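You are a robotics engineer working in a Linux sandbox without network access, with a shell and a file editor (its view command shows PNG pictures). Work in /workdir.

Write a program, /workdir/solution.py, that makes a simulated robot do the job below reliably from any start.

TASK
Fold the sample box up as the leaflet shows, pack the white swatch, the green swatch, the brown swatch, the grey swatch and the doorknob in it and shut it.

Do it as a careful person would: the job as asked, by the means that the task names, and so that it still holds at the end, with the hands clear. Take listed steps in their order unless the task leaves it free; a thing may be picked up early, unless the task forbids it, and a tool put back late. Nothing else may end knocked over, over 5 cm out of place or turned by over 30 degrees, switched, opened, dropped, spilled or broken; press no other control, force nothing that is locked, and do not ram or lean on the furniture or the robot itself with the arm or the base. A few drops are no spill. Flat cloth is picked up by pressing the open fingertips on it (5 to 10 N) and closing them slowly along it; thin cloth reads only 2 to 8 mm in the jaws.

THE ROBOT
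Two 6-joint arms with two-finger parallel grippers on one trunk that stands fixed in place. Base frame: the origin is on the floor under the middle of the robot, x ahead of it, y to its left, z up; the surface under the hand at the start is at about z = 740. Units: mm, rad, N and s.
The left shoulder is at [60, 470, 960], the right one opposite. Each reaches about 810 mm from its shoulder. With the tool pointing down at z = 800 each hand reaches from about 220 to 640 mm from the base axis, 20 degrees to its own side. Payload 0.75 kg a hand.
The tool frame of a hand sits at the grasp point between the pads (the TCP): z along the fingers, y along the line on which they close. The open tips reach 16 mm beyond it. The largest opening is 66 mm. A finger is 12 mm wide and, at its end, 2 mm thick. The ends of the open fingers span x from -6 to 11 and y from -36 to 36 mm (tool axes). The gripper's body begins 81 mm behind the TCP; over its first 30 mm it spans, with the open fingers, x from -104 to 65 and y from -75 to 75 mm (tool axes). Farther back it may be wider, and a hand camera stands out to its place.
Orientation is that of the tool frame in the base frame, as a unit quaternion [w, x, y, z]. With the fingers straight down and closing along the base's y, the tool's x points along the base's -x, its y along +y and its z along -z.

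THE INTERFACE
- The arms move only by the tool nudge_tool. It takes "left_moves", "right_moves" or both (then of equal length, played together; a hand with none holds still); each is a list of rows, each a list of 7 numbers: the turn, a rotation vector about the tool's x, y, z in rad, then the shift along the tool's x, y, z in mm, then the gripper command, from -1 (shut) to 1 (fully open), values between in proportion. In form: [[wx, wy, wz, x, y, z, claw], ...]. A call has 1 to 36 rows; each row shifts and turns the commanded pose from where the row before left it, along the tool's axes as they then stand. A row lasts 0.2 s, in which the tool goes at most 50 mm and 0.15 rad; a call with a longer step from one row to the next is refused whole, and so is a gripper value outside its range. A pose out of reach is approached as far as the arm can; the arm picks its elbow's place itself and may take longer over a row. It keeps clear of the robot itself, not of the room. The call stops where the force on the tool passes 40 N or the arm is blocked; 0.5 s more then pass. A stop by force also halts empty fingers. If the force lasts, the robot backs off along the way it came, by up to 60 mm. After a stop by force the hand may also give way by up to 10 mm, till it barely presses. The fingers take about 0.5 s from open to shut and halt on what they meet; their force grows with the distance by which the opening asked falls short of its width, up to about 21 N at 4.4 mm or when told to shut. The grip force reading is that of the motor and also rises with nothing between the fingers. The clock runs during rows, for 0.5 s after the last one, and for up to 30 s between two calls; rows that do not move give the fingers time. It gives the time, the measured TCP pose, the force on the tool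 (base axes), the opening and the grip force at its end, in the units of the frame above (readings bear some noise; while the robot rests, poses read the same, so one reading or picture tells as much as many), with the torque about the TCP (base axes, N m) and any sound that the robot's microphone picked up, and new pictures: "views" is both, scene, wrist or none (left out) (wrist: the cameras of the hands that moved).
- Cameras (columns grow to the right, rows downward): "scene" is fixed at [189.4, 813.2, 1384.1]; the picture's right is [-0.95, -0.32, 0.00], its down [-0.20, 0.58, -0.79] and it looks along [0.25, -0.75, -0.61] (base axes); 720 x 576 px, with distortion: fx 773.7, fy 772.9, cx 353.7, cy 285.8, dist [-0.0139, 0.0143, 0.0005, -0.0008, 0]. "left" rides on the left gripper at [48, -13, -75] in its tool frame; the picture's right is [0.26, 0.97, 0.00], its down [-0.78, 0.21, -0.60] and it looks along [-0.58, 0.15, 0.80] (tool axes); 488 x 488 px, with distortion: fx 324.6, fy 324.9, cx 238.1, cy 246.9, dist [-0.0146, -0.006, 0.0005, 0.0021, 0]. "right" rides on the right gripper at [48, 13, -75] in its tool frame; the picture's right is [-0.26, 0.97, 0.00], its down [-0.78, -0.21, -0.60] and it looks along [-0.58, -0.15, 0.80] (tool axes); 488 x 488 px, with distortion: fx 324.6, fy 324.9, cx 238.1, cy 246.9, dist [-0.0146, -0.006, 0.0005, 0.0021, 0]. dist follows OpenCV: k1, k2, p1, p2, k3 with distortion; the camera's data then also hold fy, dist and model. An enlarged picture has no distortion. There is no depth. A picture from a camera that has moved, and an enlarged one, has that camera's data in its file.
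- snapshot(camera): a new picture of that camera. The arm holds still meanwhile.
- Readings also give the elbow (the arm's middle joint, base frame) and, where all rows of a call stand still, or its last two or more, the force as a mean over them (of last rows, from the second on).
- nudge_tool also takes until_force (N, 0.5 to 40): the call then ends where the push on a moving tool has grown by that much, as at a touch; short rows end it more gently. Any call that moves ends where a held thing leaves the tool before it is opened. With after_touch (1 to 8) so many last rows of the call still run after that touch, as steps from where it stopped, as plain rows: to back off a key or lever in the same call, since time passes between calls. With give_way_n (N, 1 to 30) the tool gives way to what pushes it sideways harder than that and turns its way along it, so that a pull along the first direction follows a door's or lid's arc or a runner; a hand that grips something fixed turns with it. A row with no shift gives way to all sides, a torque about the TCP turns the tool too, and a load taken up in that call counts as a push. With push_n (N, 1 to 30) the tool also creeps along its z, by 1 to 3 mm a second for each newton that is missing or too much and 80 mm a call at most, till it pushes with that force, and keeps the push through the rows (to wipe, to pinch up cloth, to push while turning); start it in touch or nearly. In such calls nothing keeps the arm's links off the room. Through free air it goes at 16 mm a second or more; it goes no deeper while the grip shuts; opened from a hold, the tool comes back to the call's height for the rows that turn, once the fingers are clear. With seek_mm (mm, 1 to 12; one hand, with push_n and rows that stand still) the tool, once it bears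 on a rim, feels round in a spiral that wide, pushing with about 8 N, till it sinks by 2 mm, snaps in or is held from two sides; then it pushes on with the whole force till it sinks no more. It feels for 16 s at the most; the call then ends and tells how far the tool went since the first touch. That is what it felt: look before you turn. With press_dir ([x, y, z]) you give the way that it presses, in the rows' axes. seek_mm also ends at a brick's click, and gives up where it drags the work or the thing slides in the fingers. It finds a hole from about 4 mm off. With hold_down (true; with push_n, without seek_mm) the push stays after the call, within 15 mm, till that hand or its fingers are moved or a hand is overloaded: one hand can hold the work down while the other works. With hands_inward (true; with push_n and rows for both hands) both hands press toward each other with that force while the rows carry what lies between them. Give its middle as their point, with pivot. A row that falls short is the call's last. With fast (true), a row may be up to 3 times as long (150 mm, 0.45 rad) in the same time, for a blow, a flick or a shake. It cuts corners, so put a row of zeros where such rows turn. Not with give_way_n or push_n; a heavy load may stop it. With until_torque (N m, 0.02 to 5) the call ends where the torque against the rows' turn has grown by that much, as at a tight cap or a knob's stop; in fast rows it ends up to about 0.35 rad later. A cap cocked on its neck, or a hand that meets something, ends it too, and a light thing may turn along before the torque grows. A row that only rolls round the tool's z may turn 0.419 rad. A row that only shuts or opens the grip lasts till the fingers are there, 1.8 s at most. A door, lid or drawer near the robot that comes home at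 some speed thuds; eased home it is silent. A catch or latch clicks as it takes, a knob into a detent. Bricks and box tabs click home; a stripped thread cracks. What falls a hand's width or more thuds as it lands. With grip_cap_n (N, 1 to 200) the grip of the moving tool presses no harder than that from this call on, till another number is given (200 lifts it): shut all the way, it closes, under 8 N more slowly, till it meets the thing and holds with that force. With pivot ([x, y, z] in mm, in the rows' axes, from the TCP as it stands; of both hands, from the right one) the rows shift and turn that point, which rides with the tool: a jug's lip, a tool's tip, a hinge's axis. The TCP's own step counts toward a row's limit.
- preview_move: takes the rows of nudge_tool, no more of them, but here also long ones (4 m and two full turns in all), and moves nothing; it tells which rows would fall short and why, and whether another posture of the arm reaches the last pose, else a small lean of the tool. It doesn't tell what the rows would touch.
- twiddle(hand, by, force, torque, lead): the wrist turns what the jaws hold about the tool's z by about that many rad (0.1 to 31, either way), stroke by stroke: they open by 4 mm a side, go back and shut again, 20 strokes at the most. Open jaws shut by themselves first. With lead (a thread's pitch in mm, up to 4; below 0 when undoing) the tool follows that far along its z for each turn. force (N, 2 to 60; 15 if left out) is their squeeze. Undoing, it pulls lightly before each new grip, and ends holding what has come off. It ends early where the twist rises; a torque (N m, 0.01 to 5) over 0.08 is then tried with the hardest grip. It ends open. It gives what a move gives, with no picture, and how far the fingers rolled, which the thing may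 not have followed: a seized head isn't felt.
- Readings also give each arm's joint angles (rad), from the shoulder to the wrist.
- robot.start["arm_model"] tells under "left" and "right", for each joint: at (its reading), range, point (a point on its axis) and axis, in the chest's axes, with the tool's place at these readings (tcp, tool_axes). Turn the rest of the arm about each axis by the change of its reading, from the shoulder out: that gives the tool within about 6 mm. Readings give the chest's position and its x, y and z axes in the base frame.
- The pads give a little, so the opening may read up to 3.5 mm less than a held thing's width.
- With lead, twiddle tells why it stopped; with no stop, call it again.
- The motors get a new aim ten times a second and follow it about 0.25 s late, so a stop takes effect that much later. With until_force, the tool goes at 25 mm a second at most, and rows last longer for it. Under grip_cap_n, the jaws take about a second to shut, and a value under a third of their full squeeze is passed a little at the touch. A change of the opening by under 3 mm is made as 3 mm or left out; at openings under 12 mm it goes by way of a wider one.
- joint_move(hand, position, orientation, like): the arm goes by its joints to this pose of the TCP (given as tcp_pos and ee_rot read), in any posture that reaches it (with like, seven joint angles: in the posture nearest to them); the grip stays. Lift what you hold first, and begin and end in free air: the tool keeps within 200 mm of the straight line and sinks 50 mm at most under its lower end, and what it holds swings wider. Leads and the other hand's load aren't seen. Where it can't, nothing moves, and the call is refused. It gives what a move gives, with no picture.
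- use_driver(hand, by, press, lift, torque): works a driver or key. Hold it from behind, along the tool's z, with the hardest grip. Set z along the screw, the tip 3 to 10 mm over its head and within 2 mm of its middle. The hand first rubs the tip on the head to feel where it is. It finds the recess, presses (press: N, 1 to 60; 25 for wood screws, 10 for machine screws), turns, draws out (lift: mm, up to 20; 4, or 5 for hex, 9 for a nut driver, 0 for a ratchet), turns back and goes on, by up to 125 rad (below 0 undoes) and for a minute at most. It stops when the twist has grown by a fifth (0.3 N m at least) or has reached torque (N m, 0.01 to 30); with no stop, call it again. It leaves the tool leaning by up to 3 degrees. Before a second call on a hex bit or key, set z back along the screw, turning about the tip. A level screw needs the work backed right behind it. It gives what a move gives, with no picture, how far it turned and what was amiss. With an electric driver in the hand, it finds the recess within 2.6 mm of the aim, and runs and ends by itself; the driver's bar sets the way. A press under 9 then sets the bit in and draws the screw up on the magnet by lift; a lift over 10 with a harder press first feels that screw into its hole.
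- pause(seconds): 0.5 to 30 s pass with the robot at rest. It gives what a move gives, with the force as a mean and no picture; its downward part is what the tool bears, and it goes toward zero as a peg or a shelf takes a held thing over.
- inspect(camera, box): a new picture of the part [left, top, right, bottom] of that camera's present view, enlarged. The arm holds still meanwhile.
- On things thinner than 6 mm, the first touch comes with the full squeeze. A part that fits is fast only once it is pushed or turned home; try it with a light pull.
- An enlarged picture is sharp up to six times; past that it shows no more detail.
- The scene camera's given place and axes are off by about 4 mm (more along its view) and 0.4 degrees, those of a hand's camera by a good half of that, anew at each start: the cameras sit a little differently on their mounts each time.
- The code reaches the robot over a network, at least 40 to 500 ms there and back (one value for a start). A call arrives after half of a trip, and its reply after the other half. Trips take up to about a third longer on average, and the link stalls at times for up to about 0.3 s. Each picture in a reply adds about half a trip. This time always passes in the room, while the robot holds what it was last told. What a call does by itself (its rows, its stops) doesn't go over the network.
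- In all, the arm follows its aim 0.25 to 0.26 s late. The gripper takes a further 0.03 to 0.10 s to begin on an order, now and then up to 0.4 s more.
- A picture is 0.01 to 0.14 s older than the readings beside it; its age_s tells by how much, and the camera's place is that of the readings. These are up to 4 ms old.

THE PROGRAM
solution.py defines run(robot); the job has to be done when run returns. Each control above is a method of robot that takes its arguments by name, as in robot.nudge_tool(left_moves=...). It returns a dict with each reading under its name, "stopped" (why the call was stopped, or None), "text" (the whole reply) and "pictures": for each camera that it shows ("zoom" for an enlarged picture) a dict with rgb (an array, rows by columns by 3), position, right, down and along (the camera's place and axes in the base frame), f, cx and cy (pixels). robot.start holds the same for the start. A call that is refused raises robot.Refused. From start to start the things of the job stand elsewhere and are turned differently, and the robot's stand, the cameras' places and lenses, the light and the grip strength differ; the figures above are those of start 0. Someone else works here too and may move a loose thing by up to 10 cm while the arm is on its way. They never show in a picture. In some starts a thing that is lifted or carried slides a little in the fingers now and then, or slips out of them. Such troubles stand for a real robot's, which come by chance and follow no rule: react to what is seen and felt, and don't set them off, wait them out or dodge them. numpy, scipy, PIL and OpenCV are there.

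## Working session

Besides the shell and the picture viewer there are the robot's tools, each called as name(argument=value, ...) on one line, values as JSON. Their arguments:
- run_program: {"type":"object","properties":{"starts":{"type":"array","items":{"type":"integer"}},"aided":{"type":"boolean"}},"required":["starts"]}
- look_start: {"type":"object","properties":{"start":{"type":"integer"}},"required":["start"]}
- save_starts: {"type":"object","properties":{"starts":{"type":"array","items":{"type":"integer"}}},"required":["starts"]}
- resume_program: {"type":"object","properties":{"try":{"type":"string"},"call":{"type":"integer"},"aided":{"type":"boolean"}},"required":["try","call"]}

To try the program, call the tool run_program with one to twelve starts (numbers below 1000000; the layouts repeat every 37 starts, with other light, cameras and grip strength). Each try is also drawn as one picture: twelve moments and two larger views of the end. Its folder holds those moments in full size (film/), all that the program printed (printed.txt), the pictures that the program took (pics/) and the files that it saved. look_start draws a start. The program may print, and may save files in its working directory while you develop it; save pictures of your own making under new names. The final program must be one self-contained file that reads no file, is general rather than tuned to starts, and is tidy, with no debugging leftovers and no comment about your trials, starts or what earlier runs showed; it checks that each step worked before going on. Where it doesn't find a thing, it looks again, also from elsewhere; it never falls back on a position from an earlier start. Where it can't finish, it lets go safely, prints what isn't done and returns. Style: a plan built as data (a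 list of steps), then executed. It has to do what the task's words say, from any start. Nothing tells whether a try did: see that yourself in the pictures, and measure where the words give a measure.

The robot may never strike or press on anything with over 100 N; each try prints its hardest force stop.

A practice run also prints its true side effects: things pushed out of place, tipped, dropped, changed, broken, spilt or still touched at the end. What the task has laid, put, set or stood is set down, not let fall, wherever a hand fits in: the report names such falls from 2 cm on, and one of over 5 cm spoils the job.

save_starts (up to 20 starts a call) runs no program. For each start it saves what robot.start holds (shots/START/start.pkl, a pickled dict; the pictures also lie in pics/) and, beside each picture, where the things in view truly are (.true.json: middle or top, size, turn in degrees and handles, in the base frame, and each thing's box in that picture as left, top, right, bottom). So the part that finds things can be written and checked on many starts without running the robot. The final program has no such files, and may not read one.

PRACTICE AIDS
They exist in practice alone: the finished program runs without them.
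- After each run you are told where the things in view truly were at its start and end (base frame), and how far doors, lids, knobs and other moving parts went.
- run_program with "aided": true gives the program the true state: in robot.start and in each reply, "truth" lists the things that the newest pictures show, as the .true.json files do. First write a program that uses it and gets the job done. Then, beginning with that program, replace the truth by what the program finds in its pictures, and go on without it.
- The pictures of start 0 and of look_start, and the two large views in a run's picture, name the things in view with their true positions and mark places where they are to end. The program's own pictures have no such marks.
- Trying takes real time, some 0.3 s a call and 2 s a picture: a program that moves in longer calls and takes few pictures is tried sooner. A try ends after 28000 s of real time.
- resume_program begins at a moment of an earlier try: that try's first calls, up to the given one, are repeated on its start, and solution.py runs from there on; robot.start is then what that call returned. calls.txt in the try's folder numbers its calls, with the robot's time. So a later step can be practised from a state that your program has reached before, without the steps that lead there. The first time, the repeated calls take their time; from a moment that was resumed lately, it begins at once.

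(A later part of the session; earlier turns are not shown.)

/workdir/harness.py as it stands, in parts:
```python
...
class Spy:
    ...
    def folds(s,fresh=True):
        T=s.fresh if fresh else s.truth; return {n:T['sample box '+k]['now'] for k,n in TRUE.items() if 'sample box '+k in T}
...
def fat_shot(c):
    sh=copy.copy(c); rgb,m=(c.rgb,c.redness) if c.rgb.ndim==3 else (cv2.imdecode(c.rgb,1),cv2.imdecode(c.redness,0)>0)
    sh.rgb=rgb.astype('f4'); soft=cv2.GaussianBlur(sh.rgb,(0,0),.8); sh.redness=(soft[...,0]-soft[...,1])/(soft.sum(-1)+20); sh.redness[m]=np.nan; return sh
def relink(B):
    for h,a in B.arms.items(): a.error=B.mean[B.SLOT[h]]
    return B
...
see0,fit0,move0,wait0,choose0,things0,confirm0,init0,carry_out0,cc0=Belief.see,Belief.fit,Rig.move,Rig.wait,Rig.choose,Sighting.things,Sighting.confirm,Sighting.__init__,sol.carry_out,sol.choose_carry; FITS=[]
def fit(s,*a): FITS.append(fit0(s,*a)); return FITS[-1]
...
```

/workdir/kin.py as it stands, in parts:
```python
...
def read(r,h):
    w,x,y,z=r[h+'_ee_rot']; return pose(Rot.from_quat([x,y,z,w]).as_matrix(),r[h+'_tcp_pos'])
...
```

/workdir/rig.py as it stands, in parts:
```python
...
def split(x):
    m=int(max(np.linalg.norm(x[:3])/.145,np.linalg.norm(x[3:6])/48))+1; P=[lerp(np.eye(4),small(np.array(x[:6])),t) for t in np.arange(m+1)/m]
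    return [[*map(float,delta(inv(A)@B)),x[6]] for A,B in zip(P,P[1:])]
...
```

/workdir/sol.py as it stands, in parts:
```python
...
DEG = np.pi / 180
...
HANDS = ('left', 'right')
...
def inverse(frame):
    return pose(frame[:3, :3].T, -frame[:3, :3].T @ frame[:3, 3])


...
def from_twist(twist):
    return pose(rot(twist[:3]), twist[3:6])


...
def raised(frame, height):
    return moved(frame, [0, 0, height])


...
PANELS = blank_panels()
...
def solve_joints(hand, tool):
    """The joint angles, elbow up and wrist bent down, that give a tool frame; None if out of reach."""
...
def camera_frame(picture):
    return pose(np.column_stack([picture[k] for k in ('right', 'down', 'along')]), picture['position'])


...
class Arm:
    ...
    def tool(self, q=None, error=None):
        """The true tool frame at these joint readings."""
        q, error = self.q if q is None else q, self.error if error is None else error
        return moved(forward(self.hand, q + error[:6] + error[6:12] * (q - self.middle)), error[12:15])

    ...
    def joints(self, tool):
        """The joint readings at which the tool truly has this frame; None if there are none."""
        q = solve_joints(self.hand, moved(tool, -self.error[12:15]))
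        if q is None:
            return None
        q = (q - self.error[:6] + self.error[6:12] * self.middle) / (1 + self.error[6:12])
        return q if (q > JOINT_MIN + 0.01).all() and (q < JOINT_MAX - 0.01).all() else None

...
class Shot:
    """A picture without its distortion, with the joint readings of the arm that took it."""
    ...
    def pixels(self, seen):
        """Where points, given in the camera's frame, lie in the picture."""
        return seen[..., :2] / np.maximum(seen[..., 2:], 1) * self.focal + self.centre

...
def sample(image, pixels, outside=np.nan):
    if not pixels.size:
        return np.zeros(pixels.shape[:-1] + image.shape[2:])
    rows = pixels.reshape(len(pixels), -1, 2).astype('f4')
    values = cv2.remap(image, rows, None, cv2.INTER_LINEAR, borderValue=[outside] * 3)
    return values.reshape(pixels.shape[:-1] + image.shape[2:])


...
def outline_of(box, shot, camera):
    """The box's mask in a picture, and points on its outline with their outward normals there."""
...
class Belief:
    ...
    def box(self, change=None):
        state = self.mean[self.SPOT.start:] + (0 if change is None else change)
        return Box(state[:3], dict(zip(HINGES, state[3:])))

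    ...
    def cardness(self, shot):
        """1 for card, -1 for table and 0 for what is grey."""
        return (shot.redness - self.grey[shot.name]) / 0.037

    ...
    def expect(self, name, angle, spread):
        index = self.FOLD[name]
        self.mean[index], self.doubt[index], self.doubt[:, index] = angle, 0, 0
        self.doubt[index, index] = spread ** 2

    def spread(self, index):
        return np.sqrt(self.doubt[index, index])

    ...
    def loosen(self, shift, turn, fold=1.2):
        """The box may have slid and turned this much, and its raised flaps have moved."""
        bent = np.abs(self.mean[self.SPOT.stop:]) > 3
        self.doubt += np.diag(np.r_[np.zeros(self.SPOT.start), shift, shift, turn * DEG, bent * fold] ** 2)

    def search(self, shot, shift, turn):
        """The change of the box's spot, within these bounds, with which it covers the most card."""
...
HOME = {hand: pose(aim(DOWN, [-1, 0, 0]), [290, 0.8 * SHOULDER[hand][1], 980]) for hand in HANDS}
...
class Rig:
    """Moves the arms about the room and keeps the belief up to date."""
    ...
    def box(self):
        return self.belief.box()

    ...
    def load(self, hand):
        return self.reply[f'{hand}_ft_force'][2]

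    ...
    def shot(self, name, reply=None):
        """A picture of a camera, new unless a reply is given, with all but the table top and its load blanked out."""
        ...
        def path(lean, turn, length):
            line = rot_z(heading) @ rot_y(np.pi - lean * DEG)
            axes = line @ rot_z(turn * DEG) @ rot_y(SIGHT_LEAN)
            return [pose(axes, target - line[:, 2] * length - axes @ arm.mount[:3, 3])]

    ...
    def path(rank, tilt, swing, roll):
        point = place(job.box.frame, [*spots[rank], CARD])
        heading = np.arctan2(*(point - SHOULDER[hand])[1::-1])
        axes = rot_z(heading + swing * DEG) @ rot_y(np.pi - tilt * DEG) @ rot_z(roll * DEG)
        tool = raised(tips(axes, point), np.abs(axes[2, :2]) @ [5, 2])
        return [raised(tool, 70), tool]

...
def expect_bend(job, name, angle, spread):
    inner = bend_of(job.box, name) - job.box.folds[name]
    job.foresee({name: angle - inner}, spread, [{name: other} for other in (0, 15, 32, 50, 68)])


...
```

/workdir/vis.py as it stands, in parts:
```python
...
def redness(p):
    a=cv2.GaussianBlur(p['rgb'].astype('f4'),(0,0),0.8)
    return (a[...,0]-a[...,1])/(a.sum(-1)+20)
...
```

```bash
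cd /workdir; cat > /tmp/r.py <<'E'
import sys,json,pickle; sys.path.insert(0,'/workdir')
from harness import *
from PIL import Image
d=pickle.load(open('runs/085_start191/rec/067.pkl','rb')); B=relink(d['belief']); old=fat_shot(d['shot'])
j=json.load(open('runs/084_start191/pics/382_left.json')); j['rgb']=np.array(Image.open('runs/084_start191/pics/382_left.png').convert('RGB'))
A=np.column_stack([j[k] for k in('right','down','along')]); u,s,v=np.linalg.svd(A); A=u@v; j['right'],j['down'],j['along']=A.T
q=solve_joints('left',camera_frame(j)@inverse(B.arms['left'].mount)); print(q-old.q)
sh=Shot('left',j,q); sh.redness[np.isnan(old.redness)]=np.nan
print(B.box().spot,B.box().folds['top'],B.spread(B.FOLD['top']),B.spread(B.FOLD['inner']))
B.mean[B.SPOT][:2]+=[0,2.5]
out=[]
for T,I,sI in ((11,0,.2),(3.4,8.5,.2),(11,0,4)):
    b=relink(copy.deepcopy(B)); b.expect('top',T,2); b.expect('inner',I,sI); FITS.clear()
    ok=see0(b,sh); f=FITS[-1]; print(T,I,ok,f.matched,f.wrong,b.box().folds['top'],b.box().folds['inner'])
    im=sh.rgb.copy(); im[np.isnan(sh.redness)]*=.5; e=f.mask.astype('u1'); e=cv2.dilate(e,np.ones((3,3)))>e; im[e]=[255,0,255]; out.append(im)
Image.fromarray(np.hstack(out).clip(0,255).astype('u1')).save('/tmp/m.png')
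E
python3 /tmp/r.py
```

```text
[ 0. -0. -0.  0.  0. -0.]
[400.9 -15.    0. ] 7.698824752552671 1.8988070457345119 0.1880199470122539
11 0 True 21 3 9.943041199413388 -0.007518160283967187
3.4 8.5 True 20 3 2.4433835892334717 8.49184727124751
11 0 True 19 3 10.332049808541578 -1.7678000583298277
```

View /tmp/m.png

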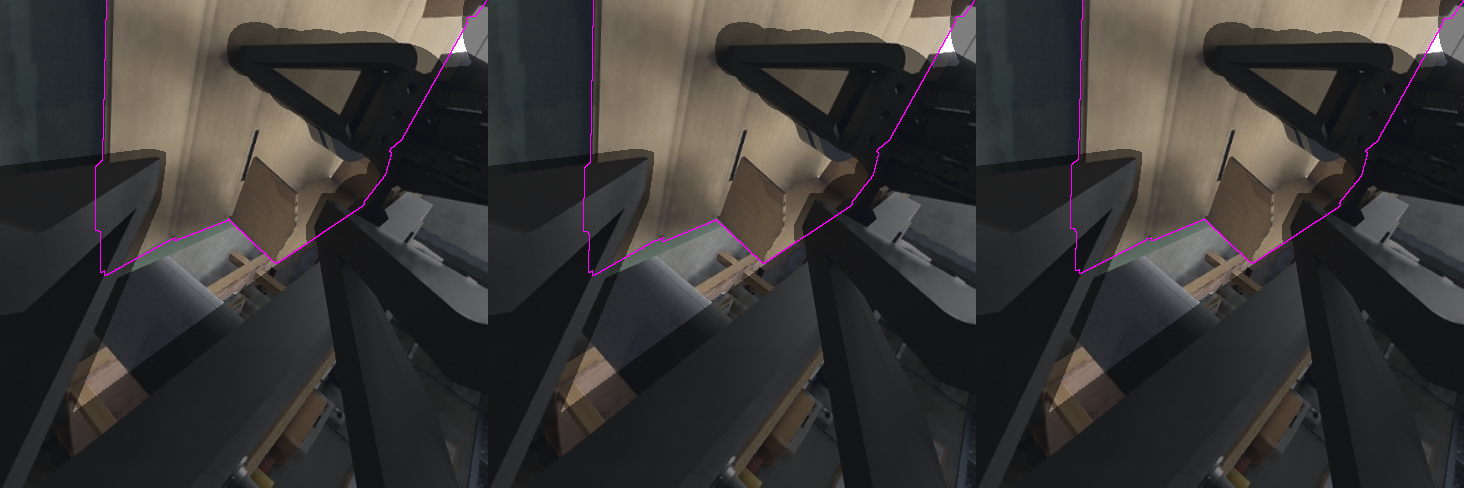

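```bash
cd /workdir; cat > /tmp/r.py <<'E'
import sys,json,pickle; sys.path.insert(0,'/workdir')
from harness import *
from PIL import Image
d=pickle.load(open('runs/085_start191/rec/063.pkl','rb')); B=relink(d['belief'])
P='runs/084_start191/pics/'
def pic(n):
    j=json.load(open(P+n+'.json')); j['rgb']=np.array(Image.open(P+n+'.png').convert('RGB'))
    A=np.column_stack([j[k] for k in('right','down','along')]); u,s,v=np.linalg.svd(A); A=u@v; j['right'],j['down'],j['along']=A.T; return j
R=Rig.__new__(Rig); R.belief=B; R.arms=B.arms; R.reply={'left_width':66,'right_width':66}; R.guesses=[]
for h in HANDS: R.arms[h].q=R.arms[h].joints(HOME[h])
out=[]
def go(n,search=None,loosen=(3,1),w=None,draw=False):
    h=n.split('_')[1]; j=pic(n)
    if h in HANDS: R.arms[h].q=solve_joints(h,camera_frame(j)@inverse(B.arms[h].mount)); R.reply[h+'_width']=66 if w is None else w
    sh=R.shot(h,{'pictures':{h:j}}); B.loosen(*loosen); FITS.clear(); ok=see0(B,sh,R.guesses,search); f=max(FITS,key=lambda f:f.cover)
    print(n,ok,f.matched,f.wrong,B.box().spot*[1,1,1/DEG],'T%.1f~%.1f I%.1f'%(B.box().folds['top'],B.spread(B.FOLD['top']),B.box().folds['inner']),[(int(x.guess.sum()),x.matched,x.wrong,int(max(x.cover,-1e6))) for x in FITS] if draw else '')
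    if draw:
        im=sh.rgb.copy(); im[np.isnan(sh.redness)]*=.5; e=f.mask.astype('u1'); e=cv2.dilate(e,np.ones((3,3)))>e; im[e]=[255,0,255]; out.append(im)
def home(h): R.arms[h].q=R.arms[h].joints(HOME[h])
expect_bend(R,'top',11,3.5)
go('364_scene',(130,30),(50,12,5)); go('366_left',(30,8),(0,0,0)); home('left'); go('368_right',(30,8),(0,0,0)); home('right'); go('370_left'); home('left'); go('374_right',w=0)
a=R.arms['right']; a.q=a.joints(raised(a.tool(),-70))
go('382_left',w=50,draw=True); go('386_left',(30,8),(8,2,3),draw=True); go('388_left',(30,8),(8,2,3),draw=True)
Image.fromarray(np.hstack(out).clip(0,255).astype('u1')).save('/tmp/m.png')
E
python3 /tmp/r.py
```

```text
364_scene True 168 1 [401.  -12.1   0.1] T11.2~2.2 I-0.0 
366_left True 103 0 [401.3 -10.4   0.1] T11.3~1.5 I-0.0 
368_right True 101 0 [401.9 -11.6   0.1] T11.0~1.5 I-0.0 
370_left True 34 0 [402.5 -10.6  -0.1] T10.4~1.0 I-0.0 
374_right True 18 0 [402.5 -12.6   0. ] T10.1~1.5 I-0.0 
382_left True 20 3 [403.9 -11.   -0.2] T9.1~1.4 I-0.0 [(0, np.int64(20), np.int64(3), 46398), (0, np.int64(20), np.int64(3), 45977), (-10, np.int64(17), np.int64(3), 45694), (4, np.int64(19), np.int64(3), 45860), (21, np.int64(8), np.int64(13), 36369), (39, np.int64(5), np.int64(63), 29265), (57, np.int64(0), np.int64(46), 29165)]
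386_left None 11 0 [403.9 -11.   -0.2] T9.1~3.3 I-0.0 [(0, np.int64(11), np.int64(0), 40315), (1, np.int64(11), np.int64(0), 39862), (-9, np.int64(10), np.int64(0), 39912), (5, np.int64(11), np.int64(0), 39752), (22, np.int64(9), np.int64(11), 39217), (40, np.int64(9), np.int64(3), 39477), (58, np.int64(9), np.int64(12), 37929), (0, np.int64(11), np.int64(0), 40315), (1, np.int64(11), np.int64(0), 39864), (-9, np.int64(10), np.int64(0), 39910), (5, np.int64(11), np.int64(0), 39725), (22, np.int64(9), np.int64(11), 39218), (40, np.int64(9), np.int64(3), 39477), (58, np.int64(9), np.int64(12), 37929)]
388_left None 38 0 [403.9 -11.   -0.2] T9.1~4.5 I-0.0 [(0, np.int64(38), np.int64(0), 20431), (1, np.int64(38), np.int64(0), 20031), (-9, np.int64(38), np.int64(0), 20031), (5, np.int64(38), np.int64(0), 20031), (22, np.int64(38), np.int64(0), 20031), (40, np.int64(38), np.int64(0), 20031), (58, np.int64(38), np.int64(0), 20031), (0, np.int64(38), np.int64(0), 20431), (1, np.int64(38), np.int64(0), 20031), (-9, np.int64(38), np.int64(0), 20031), (5, np.int64(38), np.int64(0), 20031), (22, np.int64(38), np.int64(0), 20031), (40, np.int64(38), np.int64(0), 20031), (58, np.int64(38), np.int64(0), 20031)]
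```

View /tmp/m.png

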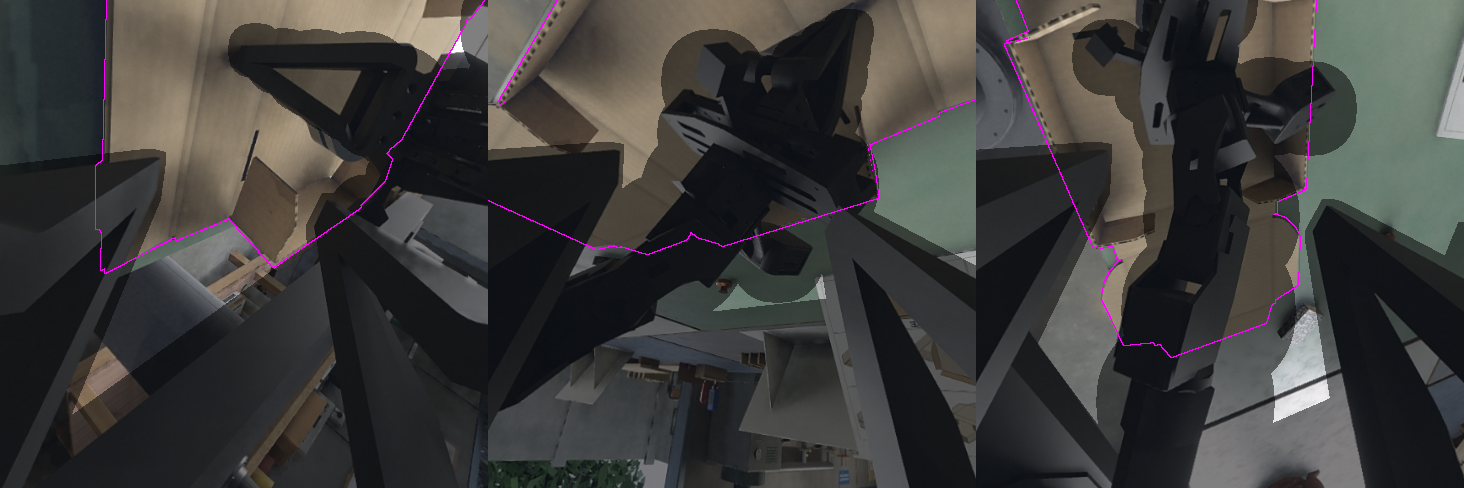

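```bash
cd /workdir; grep -A12 "see#76 r NO" runs/083_start184/log.txt | cut -c1-200; echo; grep -A12 "see#85 r NO" runs/080_start142/log.txt | cut -c1-200; echo;  grep -B3 -A8 "see#70 l NO" runs/083_start181/log.txt | cut -c1-200; echo; for f in runs/08[0-3]*/log.txt; do grep -A8 "prise_top:.*<carry_out.* l (" $f >/dev/null; grep -B1 "land:.*<prise_top" $f | grep "see#" ; done | cut -c1-60 | awk '{print $3,$4,$5}' | tr '\n' ';'
```

```text
    see#76 r NO n22 w15 [ 4.8  6.8 -0.3] nS 76/81~4 nFE 100/111~5
    see#77 r ok n21 w0 [ 2.5 -0.1 -0. ] nFE 100/111~5
   steer:1112<travel:1118 r c351 tip[-103.  -36.   77.] e[ 2. -1.  0.] w66.0 f[ 5. 14. -3.] box(385,42,2,t0) nS=81 fS=88 nFE=111 fFE=89 nBE=91 F=88 T=75 I=4 
   land:1021<__init__:1678 r c352 tip[-104.  -37.   19.] e[ 0. -2. -2.] w66.0 f[2. 1. 3.]  
   land:1022<__init__:1678 r c353 tip[-104.  -37.    8.] e[ 0. -2.  2.] w65.6 f[-2. -7. 11.] box(385,42,2,t0) nS=81 fS=88 nFE=111 fFE=89 nBE=91 F=88 T=76 I=4 
   press:1018<land:1023 r c354 tip[-104.  -36.    8.] e[ 0.  0. -0.] w65.1 f[ 0.  2. 16.]  
   press:1018<land:1025 r c355 tip[-104.  -37.    8.] e[ 0. -0. -0.] w65.0 f[-5. -7. 21.]  
   hold:1689<roll_over:1817 r c356 tip[-91. -36.   7.] e[-2.  0.  0.] w38.4 f[ -9. -15.  24.] box(385,42,2,t0) nS=89 fS=88 nFE=89 fFE=89 nBE=91 F=88 T=76 I=4 
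   follow:1788<roll_over:1818 l c357 tip[31. 77. 21.] e[-1. -2.  4.] w28.3 f[-8.  8.  9.] box(385,42,2,t0) nS=90 fS=91 nFE=90 fFE=92 nBE=91 F=90 T=98 I=51 
   release:1696<roll_over:1820 r c358 tip[-101.  -35.    8.] e[2. 1. 0.] w65.8 f[4. 8. 6.] box(387,43,2,t0) nS=90 fS=91 nFE=90 fFE=90 nBE=91 F=90 T=98 I=52 
   leave:1032<release:1697 r c359 tip[-100.  -34.   88.] e[ 1.  1. -0.] w66.0 f[ 0.  0. -5.]  
   choice hold_down:1318<lock_front:1893 r (3, 40, 20, -150) c8
   steer:1112<travel:1118 r c360 tip[ 15. -18.  78.] e[3. 2. 1.] w0.0 f[ 6.  9. -4.] box(387,43,2,t0) fS=91 nFE=90 fFE=90 nBE=91 fBE=90 F=90 T=98 I=52 

    see#85 r NO n21 w18 [3.7 8.3 0.5] nS 76/81~4 T 73/70~5 I 3/8~4
    see#86 r NO n20 w20 [3.7 8.3 0.5] nS 76/81~4 T 73/70~5 I 3/8~4
   choice view:1171<check:1219 r (30, 0, 280) c2
   steer:1112<travel:1118 r c422 tip[-34. -70. 196.] e[-0.  1.  1.] w66.0 f[ 5.  8. -1.] box(391,38,1,t0) nS=81 fS=87 fFE=89 nBE=91 fBE=92 F=88 T=71 I=8 
    see#87 r ok n76 w0 [-2.   0.4  0.1] nFE 101/108~6 T 75/71~3 I 4/8~4
   steer:1112<travel:1118 r c424 tip[-104.  -38.   74.] e[ 1. -3. -2.] w66.0 f[ -6. -11.   1.] box(391,38,1,t0) nS=81 fS=87 nFE=108 fFE=89 nBE=91 F=87 T=72 I=8 
   land:1021<__init__:1678 r c425 tip[-104.  -35.   20.] e[ 0.  0. -1.] w66.0 f[-2. -3.  3.]  
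   land:1022<__init__:1678 r c426 tip[-104.  -35.    8.] e[0. 0. 2.] w65.8 f[1. 0. 7.]  
   press:1018<land:1023 r c427 tip[-104.  -35.    8.] e[0. 0. 0.] w65.6 f[-1. -4. 13.]  
   press:1018<land:1025 r c428 tip[-104.  -35.    8.] e[ 0. -0. -0.] w65.2 f[ 2.  4. 19.]  
   hold:1689<roll_over:1816 r c429 tip[-92. -35.   6.] e[-3. -0. -0.] w37.8 f[-5. -9. 20.] box(390,37,1,t0) nS=88 fS=87 nFE=89 fFE=89 nBE=91 F=87 T=72 I=9 
   follow:1787<roll_over:1817 l c430 tip[38. 78. 20.] e[-2. -1.  2.] w28.2 f[-8.  8.  7.] box(390,37,1,t0) nS=90 fS=90 nFE=92 fFE=92 nBE=91 F=90 T=98 I=52 
   ! stop: stopped in row 4 (left hand): the held thing left the tool; the commanded pose is now the measured one

   press:1018<land:1023 r c316 tip[ 15. 122.   4.] e[-0.  0. -0.] w0.0 f[7. 8. 8.] box(411,-13,1,t0) nS=78 fS=76 nFE=77 nBE=91 fBE=90 T=8 I=2 
   press:1018<land:1025 r c317 tip[ 15. 123.   4.] e[-0.  0. -1.] w0.0 f[10. 13. 21.]  
   steer:1112<travel:1118 l c319 tip[-28. 193.  68.] e[-3.  0. -2.] w49.9 f[-6.  3.  3.]  
    see#70 l NO n29 w9 [-5.9  2.2  0.7] I -0/2~0
    see#71 l none n29 w8 [-5.9  2.2  0.7] I -0/2~0
   choice view:1171<check:1219 l (30, 0, 280) c3
   steer:1112<travel:1118 l c323 tip[-31.  74. 193.] e[-0.  2. -1.] w65.8 f[ 2. -1.  5.] box(411,-13,1,t0) nS=78 fS=76 nFE=77 nBE=91 fBE=90 T=8 I=3 
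    see#72 l none n29 w0 [-5.9  2.2  0.7] I -0/3~0
   choice view:1171<check:1219 l (20, 60, 340) c4
   steer:1112<travel:1118 l c325 tip[-41.  48. 261.] e[-0. -1. -2.] w65.8 f[-6. 13. -6.] box(411,-13,1,t0) nS=78 fS=76 nFE=77 fFE=78 nBE=91 fBE=90 T=8 I=3 
    see#73 l ok n52 w0 [-5.2  1.9  0.6] I -0/3~0
!!! Trying to prise up the inner wall: the left arm has no free way. steer:1111<travel:1118<approach:1234<prise_top:1606<carry_out:2376 c326

ok n28 w3;ok n31 w0;ok n29 w3;ok n30 w0;ok n22 w3;ok n27 w2;ok n27 w3;ok n30 w0;ok n27 w3;ok n31 w1;ok n32 w0;none n19 w5;ok n27 w2;ok n28 w4;ok n28 w2;ok n27 w2;ok n27 w2;ok n32 w0;ok n28 w2;ok n28 w5;ok n28 w4;ok n27 w4;ok n29 w7;ok n27 w2;ok n27 w2;ok n24 w2;ok n32 w0;ok n32 w2;ok n30 w3;
```

```bash
cd /workdir; cat src/h_pack.py src/z_plan.py
```

```text
# ---------------------------------------------------------------------------- carrying the things

SEARCH_SPOTS = [(x, side * y) for x, y in ((300, 400), (390, 370), (480, 400), (560, 320), (250, 300), (450, 240),
                                            (330, 530), (500, 520), (650, 330), (330, 180), (580, 180))
                for side in (1, -1)]
TABLE_SPOTS = grid((220, -680), (640, 680), 10)
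BLANK_AREA = np.array([(side * u, v, 0) for u, v in ((175, 160), (115, 215), (160, -315), (100, -372))
                       for side in (-1, 1)])
SLOTS = dict(zip(THINGS, [(46, 30, 0), (-46, 30, 0), (-52, -41, 90), (52, -41, 90), (0, -45, 0)]))
GRIP_WIDTHS = {name: (25, 36) if name == KNOB else (44, 54) for name in THINGS}


def bulk(name, spot, fingers=False):
    """Balls that fill a thing, and if asked for also the room that fingers need beside it."""
    if name == KNOB:
        balls = [(0, 0, 9, KNOB_RADIUS + 18 * fingers)]
    else:
        balls = [(x, y, 9, 9) for x in (-30, -10, 10, 30) for y in (-17, 0, 17)]
        balls += [(0, y, 9, 14) for y in (-36, 36) if fingers]
    balls = np.array(balls, float)
    return np.c_[place(on_table(spot), balls[:, :3]), balls[:, 3]]


def grasp_at(spot, in_box, lean, roll=0, turn=0):
    """The tool's frame round a thing: leaning along it, and for want of reach rolled or turned a little."""
    axes = rot_z(turn * DEG) @ rot_y(lean * DEG) @ rot_x(roll * DEG) @ np.diag([-1, 1, -1])
    height = 3.5 + CARD * in_box + 5 * abs(np.sin(lean * DEG)) + OPEN / 2 * abs(np.sin(roll * DEG))
    return on_table(spot) @ tips(axes, [0, 0, height])


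class Job(Rig):
    """The rig, with what is known of the things and of where the table is bare."""

    def __init__(self, robot):
        super().__init__(robot)
        self.things, self.lost_at = {}, []
        self.bare = np.zeros(len(TABLE_SPOTS), bool)

    def others(self, name, fingers=False):
        balls = [bulk(thing.name, thing.spot, fingers) for thing in self.things.values() if thing.name != name]
        return np.vstack([np.zeros((0, 4)), *balls])

    def notice(self, shot):
        """Takes in what a picture shows of the table and of the things that are not yet located."""
        sighting = Sighting(self.belief, shot)
        self.bare |= sighting.under(sighting.cardness, TABLE_SPOTS, np.zeros((1, 3)))[:, 0] < -0.4
        found = sighting.things()
        if self.box.folds['front'] > 80:
            found.update(Sighting(self.belief, shot, True).things(self.box.spot[:2] - 90, self.box.spot[:2] + 90))
        for name, thing in found.items():
            known = self.things.get(name)
            alone = gap(bulk(name, thing.spot), self.others(name)) > -8
            if alone and (not known or thing.score > known.score and not known.in_box):
                self.things[name] = thing

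    def view_table(self, x, y, distance):
        hand = 'left' if y > self.box.spot[1] else 'right'
        with suppress(Trouble):
            self.notice(self.view(hand, np.array([x, y, TABLE]), distance, 0))

    def locate(self, *names):
        """Looks for things: where they were lost, where the scene camera shows them, then all over."""
        def missing():
            return [name for name in names if name not in self.things]

        while missing() and self.lost_at:
            self.view_table(*self.lost_at.pop(), 340)
        if missing():
            for hand in HANDS:
                self.park(hand)
            for name, hint in Sighting(self.belief, self.shot('scene')).things().items():
                if name in missing():
                    self.view_table(*hint.spot[:2], 300)
        over_box = [self.box.spot[:2] + [0, side] for side in (40, -40) if self.box.folds['front'] > 80]
        for x, y in over_box + SEARCH_SPOTS:
            if missing():
                self.view_table(x, y, 360)
        if missing():
            raise Trouble(f'the {missing()[0]} is nowhere to be seen')

    def confirm(self, hand, name, spot, in_box):
        """Looks from where the hand is whether a thing lies at a spot."""
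        thing = Sighting(self.belief, self.shot(hand), in_box).confirm(name, spot)
        if not thing:
            self.things.pop(name, None)
            self.lost_at = [spot[:2]]
            raise Trouble(f'the {name} is not where it was')
        self.things[name] = thing


def choose_carry(job, name, goals, into_box):
    """The hand, the grasp (turn of the thing's frame, lean, roll, turn) and the goal that are easiest."""
    spot, plans = job.things[name].spot, []
    around = np.vstack([standing_card(job.box), job.others(name)])
    easel = max(EASEL_FOOT, spot[0] + 45)
    spins = np.arange(0, 360, 20) if name == KNOB else (0, 180)
    slants = [(0, 0)] if name == KNOB else itertools.product((0, 10, -10), (0, 15, -15))
    grasps = {(spin, roll, turn): 1.2 * abs(roll) + 0.5 * abs(turn) for roll, turn in slants for spin in spins}
    for hand, lean in itertools.product(HANDS, (0, 10, -10, 20, -20, 30, -30, 38, -38, 45, -45)):
        def pick(spin, roll, turn):
            tool = grasp_at(spot + [0, 0, spin * DEG], False, lean, roll, turn)
            return [backed(tool, 55), tool, raised(tool, 35)]

        def put(*goal):
            tool = grasp_at(goal, into_box, lean)
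            return [raised(tool, 68 if into_box else 35), tool]

        if not plans or 0.15 * abs(lean) < min(plans)[0]:
            with suppress(Trouble):
                first = job.choose([hand], grasps, pick, OPEN, card=around, easel=easel)
                last = job.choose([hand], goals, put, GRIP_WIDTHS[name][1], card=around)
                spin, roll, turn = first.option
                plans.append((first.cost + last.cost + 0.15 * abs(lean), hand, (spin, lean, roll, turn), last.option))
    if not plans:
        raise Trouble(f'there is no way to carry the {name}')
    return min(plans)[1:]


def carry(job, name, hand, grasp, goal, into_box):
    """Picks a thing up, carries it low and sets it down at a spot."""
    spin, lean, roll, turn = grasp
    least, most = GRIP_WIDTHS[name]

    def around():
        return grasp_at(job.things[name].spot + [0, 0, spin * DEG], False, lean, roll, turn)

    def still_held():
        if not least < job.width(hand) < most:
            raise Trouble(f'the {name} is not in the hand')

    job.travel(hand, backed(around(), 125 if job.arms[hand].reaches(backed(around(), 125)) else 55), OPEN)
    job.confirm(hand, name, job.things[name].spot, False)
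    job.move(hand, backed(around(), 55), step=20, free=True)
    job.confirm(hand, name, job.things[name].spot, False)
    tool = around()
    job.lost_at = [job.things.pop(name).spot[:2]]
    job.move(hand, backed(tool, 28), tool, step=12, free=True)
    if job.arms[hand].tool()[2, 3] > tool[2, 3] + 8:
        raise Trouble(f'the fingers have come down on the {name}')
    job.move(hand, Way(width=0, rows=3), hold=3)
    still_held()
    job.carrier, job.carried_from = hand, tool
    along, _, _ = twist(tool, job.arms[hand].tool())[3:]
    rise = job.arms[hand].tool()[2, 3] - tool[2, 3] + OPEN / 2 * abs(np.sin(roll * DEG))
    down = raised(grasp_at(goal, into_box, lean) @ pose(at=[along, 0, 0]), rise + along * np.sin(lean * DEG))
    try:
        job.move(hand, raised(tool, 35), step=12)
        still_held()
        job.travel(hand, raised(down, 68 if into_box else 35))
        still_held()
        job.move(hand, raised(down, 10), step=12, free=True)
        job.move(hand, raised(down, -2), step=4)
        still_held()
    finally:
        job.lost_at.append(job.arms[hand].tool()[:2, 3])
    job.carrier, width = None, job.width(hand) + 9
    job.move(hand, Way(width=width, rows=3))
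    job.move(hand, Way(raised(down, 25), step=10), raised(down, 70))
    above = backed(raised(down, 30), 95)
    job.travel(hand, above if job.arms[hand].reaches(above) else raised(down, 70), OPEN)
    job.confirm(hand, name, np.array(goal), into_box)
    job.lost_at = []


def work_area(job):
    """The outline of the part of the table that the blank and the hands sweep while it is folded."""
    points = [place(job.box.frame, BLANK_AREA)]
    for station, low_hands in STATIONS.items():
        points.append(place(on_table(np.multiply(station, [1, 1, DEG])), [*BLANK_AREA, *low_hands]))
    return cv2.convexHull(np.vstack(points)[:, :2].astype('f4'))[:, 0]


def apart_from(area, name, spot):
    return -max(inside(area, ball[:2]) + ball[3] for ball in bulk(name, spot))


def parking_spots(job, name):
    """Spots on the bare table beside the work area, with what each costs."""
    area, others, side = work_area(job), job.others(name, True), np.sign(job.things[name].spot[1])
    bare, spots = job.bare | (cdist(TABLE_SPOTS, others[:, :3] * [1, 1, 0]).min(1, initial=99) < 15), {}
    unsure = TABLE_SPOTS[~bare & (TABLE_SPOTS[:, 1] * side > 300)]
    for x, y, _ in grid((270, 340), (570, 620), 15):
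        for yaw in (0,) if name == KNOB else np.arange(0, 180, 45) * DEG:
            spot = (x, side * y, yaw)
            if inside(area, spot[:2]) < -20 and apart_from(area, name, spot) > 14:
                free = gap(bulk(name, spot, True), others)
                if free > 0 and gap(bulk(name, spot), np.c_[unsure + [0, 0, TABLE + 9], 0 * unsure[:, 0]]) > 8:
                    for spin in np.arange(0, 360, 45 if name == KNOB else 180) * DEG:
                        spots[x, side * y, yaw + spin] = 0.02 * abs(x - 400) + 0.03 * y + 0.2 * max(25 - free, 0)
    return dict(sorted(spots.items(), key=lambda entry: entry[1])[:300])


def set_aside(job, name):
    """Carries a thing to a free spot beside the work area."""
    side = np.sign(job.things[name].spot[1])
    for x in (330, 430, 530, None):
        spots = parking_spots(job, name)
        if len(spots) > 100 or x is None:
            break
        job.view_table(x, side * 470, 380)
    carry(job, name, *choose_carry(job, name, spots, False), False)


def make_way(job, name):
    job.locate(*THINGS)
    if apart_from(work_area(job), name, job.things[name].spot) < 6:
        set_aside(job, name)


def places_in_box(job, name):
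    """The thing's own slot on the box's floor or, if that is taken, the free spots with what each costs."""
    box, others = job.box, job.others(name)

    def spot_of(u, v, yaw):
        return np.r_[place(box.frame, [u, v, 0])[:2], box.spot[2] + yaw * DEG]

    def free(spot):
        balls = bulk(name, spot)
        reach = np.abs(place(inverse(box.frame), balls[:, :3])[:, :2] + [0, 2]) + balls[:, 3:]
        return (reach < [100, 81]).all() and gap(balls, others) > 2

    def cost(spot):
        blocked = [gap(bulk(name, spot), bulk(later, spot_of(*SLOTS[later]))) < 4
                   for later in THINGS[THINGS.index(name) + 1:]]
        return 0.1 * norm(spot[:2] - own[:2]) + 40 * sum(blocked)

    own = spot_of(*SLOTS[name])
    spare = (spot_of(u, v, yaw) for u, v, _ in grid((-78, -60), (78, 60), 6) for yaw in (0, 90))
    spots = [own] if free(own) else sorted(filter(free, spare), key=cost)[:40]
    spins = np.arange(0, 360, 30 if name == KNOB else 180) * DEG
    return {(*spot[:2], spot[2] + spin): cost(spot) for spot in spots for spin in spins}


def pack(job, name):
    """Lays a thing on the box's floor, by way of a nearer spot if one grasp cannot do it."""
    job.guesses = []
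    job.locate(name)
    if job.things[name].in_box:
        return
    try:
        plan = choose_carry(job, name, places_in_box(job, name), True)
    except Trouble:
        set_aside(job, name)
        plan = choose_carry(job, name, places_in_box(job, name), True)
    carry(job, name, *plan, True)
    job.check(plan[0])


# ---------------------------------------------------------------------------- getting ready

GAUGING_VIEWS = [((0, 60), 330, 0, 10), ((-100, 90), 230, -90, 0), ((100, 90), 250, 90, 25),
                 ((-30, 130), 200, 0, 25)]


def gauge(job):
    """Finds the blank, and from pictures of it how far the arms and the cameras are off."""
    belief, shots = job.belief, []

    def take_in(shot):
        if all(shot.name != earlier.name for earlier in shots):
            belief.balance(shot)
        lost = belief.spread(belief.SPOT.start) > 20
        belief.see(shot, search=(160, 50) if lost else (50, 12))
        shots.append(shot)

    belief.forget()
    take_in(job.shot('scene'))
    for hand in HANDS:
        for (u, v), distance, roll, tilt in GAUGING_VIEWS:
            u, v, roll = (u, v, roll) if hand == 'left' else (u, -110 - v, -roll)
            take_in(job.view(hand, place(job.box.frame, [u, v, 0]), distance, roll, tilt))
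        job.park(hand)
    belief.forget()
    for hand in HANDS:
        belief.see_fingertips(hand, [shot for shot in shots if shot.name == hand])
    fitting = [shot.name for shot in shots if belief.see(shot)]
    if any(fitting.count(hand) < len(GAUGING_VIEWS) - 1 for hand in HANDS):
        raise Trouble('the pictures of the blank do not agree')
    belief.gauged = True


# ---------------------------------------------------------------------------- the plan

# Stations (x, y, yaw in degrees) to which the box is slid, so that each fold is within easy reach,
# and the points beyond the blank, in the box's frame, where a hand comes close to the table there.
AT_NEAR_SIDE, AT_FAR_SIDE, AT_BACK, AT_FRONT = (420, 80, 0), (399, 125, 15), (400, -13, 0), (390, 55, 0)
AT_NEAR_WING, AT_FAR_WING = (437, 40, 0), (405, 40, 0)
STATIONS = {AT_NEAR_SIDE: [], AT_FAR_SIDE: [], AT_BACK: [(-100, -420, 0)], AT_FRONT: [(-90, 290, 0), (90, 290, 0)],
            AT_NEAR_WING: [], AT_FAR_WING: []}
ON_LID, ON_FRONT = [(0, -200), (0, -240), (-40, -200)], [(0, 170), (0, 115), (-40, 170)]
ATTEMPTS = 5

Step = namedtuple('Step', 'title action arguments station done needs', defaults=((), None, None, None))


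def side_step(name, station, angle):
    return Step(f'raise the {name} wall', crease_flap, (name, angle), station, creased)


RAISE_BACK = Step('raise the back wall and the lid', raise_back, ('right',), AT_BACK, back_raised)
PLAN = [
    Step('find the blank and gauge the arms', gauge),
    *[Step(f'see that the {name} is out of the way', make_way, (name,)) for name in THINGS],
    Step('raise the first side wall', first_side),
    side_step('near side', AT_NEAR_SIDE, 74),
    side_step('far side', AT_FAR_SIDE, 74),
    Step('turn in the far front ear', turn_ear, ('far front ear', 'left', 132, ON_LID), AT_FAR_SIDE,
         needs=side_step('far side', AT_FAR_SIDE, 64)),
    Step('turn in the near front ear', turn_ear, ('near front ear', 'left', 132, ON_LID), AT_FAR_SIDE,
         needs=side_step('near side', AT_NEAR_SIDE, 64)),
    Step('turn in the far back ear', turn_ear, ('far back ear', 'right', 155, ON_FRONT), AT_BACK),
    Step('turn in the near back ear', turn_ear, ('near back ear', 'right', 155, ON_FRONT), AT_BACK),
    Step('prise up the inner wall', prise_top, ('left',), AT_BACK),
    Step('crease the top of the front wall', crease_flap, ('top', 54), AT_FRONT, creased),
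    Step('raise the front wall and lock it over the ears', lock_front, ('left',), AT_FRONT),
    Step('fold in the far wing', crease_flap, ('far wing', 92), AT_FAR_WING, creased),
    Step('fold in the near wing', crease_flap, ('near wing', 92), AT_NEAR_WING, creased),
    Step('fold in the tuck flap', crease_flap, ('tuck', 59), AT_NEAR_WING, creased),
    RAISE_BACK,
    *[Step(f'pack the {name}', pack, (name,), AT_BACK) for name in THINGS],
    Step('shut the lid', shut_lid, ('right',), AT_BACK, lid_shut, RAISE_BACK),
]


def carry_out(job, step):
    """Does a step, and tells whether it worked; after trouble it lets go, looks again and repeats it."""
    overreached = 0
    for attempt in range(ATTEMPTS):
        try:
            if attempt and job.belief.gauged:
                job.find_box()
            if step.done and step.done(job, *step.arguments):
                return True
            if attempt and step.needs and not carry_out(job, step.needs):
                return False
            job.overreached = overreached
            if step.station:
                bring_box(job, step.station)
            step.action(job, *step.arguments)
            return True
        except (Trouble, ValueError, job.robot.Refused) as trouble:
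            print(f'Trying to {step.title}: {trouble}.')
            overreached += isinstance(trouble, OutOfReach)
            with suppress(Trouble, job.robot.Refused):
                job.let_go()
    return False


def run(robot):
    job = Job(robot)
    left_over = list(itertools.dropwhile(lambda step: carry_out(job, step), PLAN))
    for hand in HANDS:
        with suppress(Trouble, robot.Refused):
            job.park(hand)
    if left_over:
        print('Not done:', '; '.join(step.title for step in left_over))
    else:
        print('The box is folded, packed and shut.')
```

```bash
cd /workdir; python3 - <<'E'
import glob,re,collections
C=collections.Counter()
for f in sorted(glob.glob('runs/0[7-8]*/log.txt')):
    L=open(f).read().split('\n')
    for i,l in enumerate(L):
        m=re.match(r'\s+carry (.*) (left|right) \((.*?)\)',l)
        if m:
            spin,lean,roll,turn=map(int,m[3].split(','))
            nxt=[x for x in L[i+1:i+40] if x.startswith(('==','!!!'))]
            res=nxt[0][:110] if nxt and nxt[0].startswith('!!!') else 'ok'
            C[(roll!=0,turn!=0,res=='ok')]+=1
            if roll or turn:
                pos=re.search(r'(\w+ ?\(\d+,-?\d+,\d+ y\S+)',' '.join(L[i+1:i+6])); print(f[5:-8],m[1],m[2],m[3],pos and pos[1],res)
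print(C)
E
cat src/d_things.py | head -60
```

```text
074_start119 white swatch left 180, -20, 0, -15 white(247,486,749 y-103.0 ok
076_start124 brown swatch left 0, -10, -10, 0 brown(697,458,749 y86.0 !!! Trying to pack the brown swatch: the brown swatch is not where it was. confirm:2068<carry:2113<pack:2212<c
076_start124 brown swatch left 0, -20, -10, -15 brown(697,458,749 y86.0 ok
076_start131 green swatch left 0, -30, 0, -15 green(666,257,749 y-138.0 ok
078_start124 brown swatch left 0, -20, -10, 0 brown(697,458,749 y86.0 !!! Trying to pack the brown swatch: the left arm cannot follow its path. schedule:393<move:983<carry:2152<pac
078_start124 brown swatch left 0, -20, -10, -15 brown(697,458,749 y86.0 ok
078_start141 brown swatch left 0, -20, 0, -15 brown(646,315,749 y52.0 !!! Trying to pack the brown swatch: the brown swatch is not where it was. confirm:2102<carry:2149<pack:2246<c
078_start141 brown swatch left 0, -20, 0, -15 brown(643,257,749 y51.0 ok
078_start143 green swatch left 0, 20, 0, 15 green(586,224,749 y-74.0 ok
081_start156 white swatch left 180, -20, 0, -15 white(247,486,749 y-103.0 ok
081_start161 brown swatch left 0, -10, -10, 0 brown(697,458,749 y86.0 !!! Trying to pack the brown swatch: the left arm cannot follow its path. schedule:397<move:987<carry:2179<pac
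081_start161 brown swatch left 0, -20, -10, -15 brown(697,458,749 y86.0 ok
083_start180 green swatch left 0, 20, 0, 15 green(586,224,749 y-74.0 ok
083_start182 brown swatch left 0, -20, -10, 0 brown(658,277,749 y65.0 ok
083_start184 brown swatch left 0, 10, 0, 15 brown(571,351,749 y-80.0 ok
083_start187 brown swatch left 180, -20, 10, 0 brown(647,309,749 y96.0 ok
Counter({(False, False, True): 417, (False, False, False): 36, (False, True, True): 7, (True, False, False): 3, (True, True, True): 3, (True, False, True): 2, (False, True, False): 1})


# ---------------------------------------------------------------------------- seeing the things

KNOB = 'doorknob'
THINGS = ('white swatch', 'green swatch', 'brown swatch', 'grey swatch', KNOB)
SWATCH_SIZE, KNOB_RADIUS, KNOB_WAIST = np.array([75.0, 50, 18]), 16.0, 7.0
LABEL = np.array([(x, y, 18.0) for x in (14, 19, 24, 29) for y in (-19, -14)])
GRAIN_SAMPLES = grid((-28, -16), (28, 16), 4) + [0, 0, 18]
CLEARNESS = dict(zip(THINGS, (0.12, 0.08, 0.11, 0.11, 0.13)))
Thing = namedtuple('Thing', 'name spot score in_box')


def ring(radius, count):
    turns = np.arange(count) * 2 * np.pi / count
    return np.c_[np.cos(turns), np.sin(turns), np.zeros(count)] * radius


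def swatch_rim(margin=0):
    """Points along the four sides of a swatch's top, as (side, point, xyz)."""
    corners = np.array([(1, 1, 2), (-1, 1, 2), (-1, -1, 2), (1, -1, 2)]) * (SWATCH_SIZE / 2 + [margin, margin, 0])
    parts = np.linspace(0.12, 0.88, 8)[:, None]
    return np.array([a + (b - a) * parts for a, b in zip(corners, np.roll(corners, -1, 0))])


def knob_rim(margin=0):
    return ring(KNOB_RADIUS + margin, 24).reshape(6, 4, 3) + [0, 0, KNOB_WAIST]


def rim_of(name):
    return knob_rim if name == KNOB else swatch_rim


def footprint(name, spot, margin=0):
    return place(on_table(spot), rim_of(name)(margin).reshape(-1, 3))[:, :2]


class Sighting:
    """What one picture shows of the things that lie on the table, or on the box's floor."""

    def __init__(self, belief, shot, in_box=False):
        camera, self.box = belief.camera(shot), belief.box()
        self.shot, self.in_box, self.to_camera = shot, in_box, inverse(raised(camera, -CARD * in_box))
        scale = shot.focal[0] / (camera[2, 3] - TABLE)
        self.rough, self.fine = max(2.2, 2.4 * scale), max(0.9, 0.6 * scale)
        self.slopes = {blur: shot.slopes(blur) for blur in (self.rough, self.fine)}
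        self.cardness, card = belief.cardness(shot), outline_of(self.box, shot, camera)[0]
        self.oddness = np.abs(self.cardness - 1.1) if in_box else self.cardness + 1
        self.oddness[card != in_box] = np.nan

    def seen(self, spots, points):
        """The points of a shape, laid at each of some spots (x, y, yaw), in the camera's frame."""
        spots = np.atleast_2d(spots)
        turned = (points[..., 0] + 1j * points[..., 1]).ravel() * np.exp(1j * spots[:, 2:])
        heights = np.broadcast_to(points[..., 2].ravel() + TABLE, turned.shape)
        return place(self.to_camera, np.dstack([turned.real + spots[:, :1], turned.imag + spots[:, 1:2], heights]))

    def under(self, image, spots, points):
        return sample(image, self.shot.pixels(self.seen(spots, points)))
```

```bash
cd /workdir; cat > /tmp/r.py <<'E'
import sys,json,pickle; sys.path.insert(0,'/workdir')
from harness import *
from PIL import Image
out=[]
for f in ('runs/083_start181/rec/070.pkl','runs/085_start191/rec/067.pkl'):
    d=pickle.load(open(f,'rb')); B=relink(d['belief']); sh=fat_shot(d['shot']); FITS.clear(); b=relink(copy.deepcopy(B)); see0(b,sh,*d['extra']); fit=max(FITS,key=lambda f:f.cover)
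    camera=B.camera(sh)@from_twist(fit.change); box=B.box(fit.change[6:]+np.r_[np.zeros(3),fit.guess])
    mask,points,normal,owners,tol=outline_of(box,sh,camera); noise=np.hypot(.7,tol*sh.focal[0]/points[:,2])
    across=sh.pixels(points)[:,None]+normal[:,None]*(noise[:,None,None]+3)*[[-1],[1]]; sides=sample(B.cardness(sh),across)
    wrong=((sides<-.5).all(1)|(sides>.5).all(1)); im=sh.rgb.copy(); im[np.isnan(sh.redness)]*=.5; im=np.ascontiguousarray(im.clip(0,255).astype('u1'))
    for p,w,s in zip(sh.pixels(points),wrong,sides):
        if np.isfinite(s).all(): cv2.circle(im,(int(p[0]),int(p[1])),2,(255,0,0) if w else (0,255,0),-1)
    print([(list(PANELS)[o],s.round(1)) for o,s in zip(owners[wrong],sides[wrong])]); out.append(im)
Image.fromarray(np.hstack(out)).save('/tmp/m.png')
E
python3 /tmp/r.py
```

```text
[('near side', array([1.5, 1.1])), ('near side', array([1.1, 1.8])), ('near side', array([1.4, 1.8])), ('near side', array([1.4, 1.7])), ('near side', array([1.3, 1.7])), ('tuck', array([1. , 0.6])), ('tuck', array([0.7, 0.6])), ('tuck', array([0.5, 0.7])), ('near front ear', array([1.5, 0.5]))]
[('near side', array([1.6, 1.3])), ('near side', array([1.6, 1.3])), ('near front ear', array([1.6, 1.5]))]
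```

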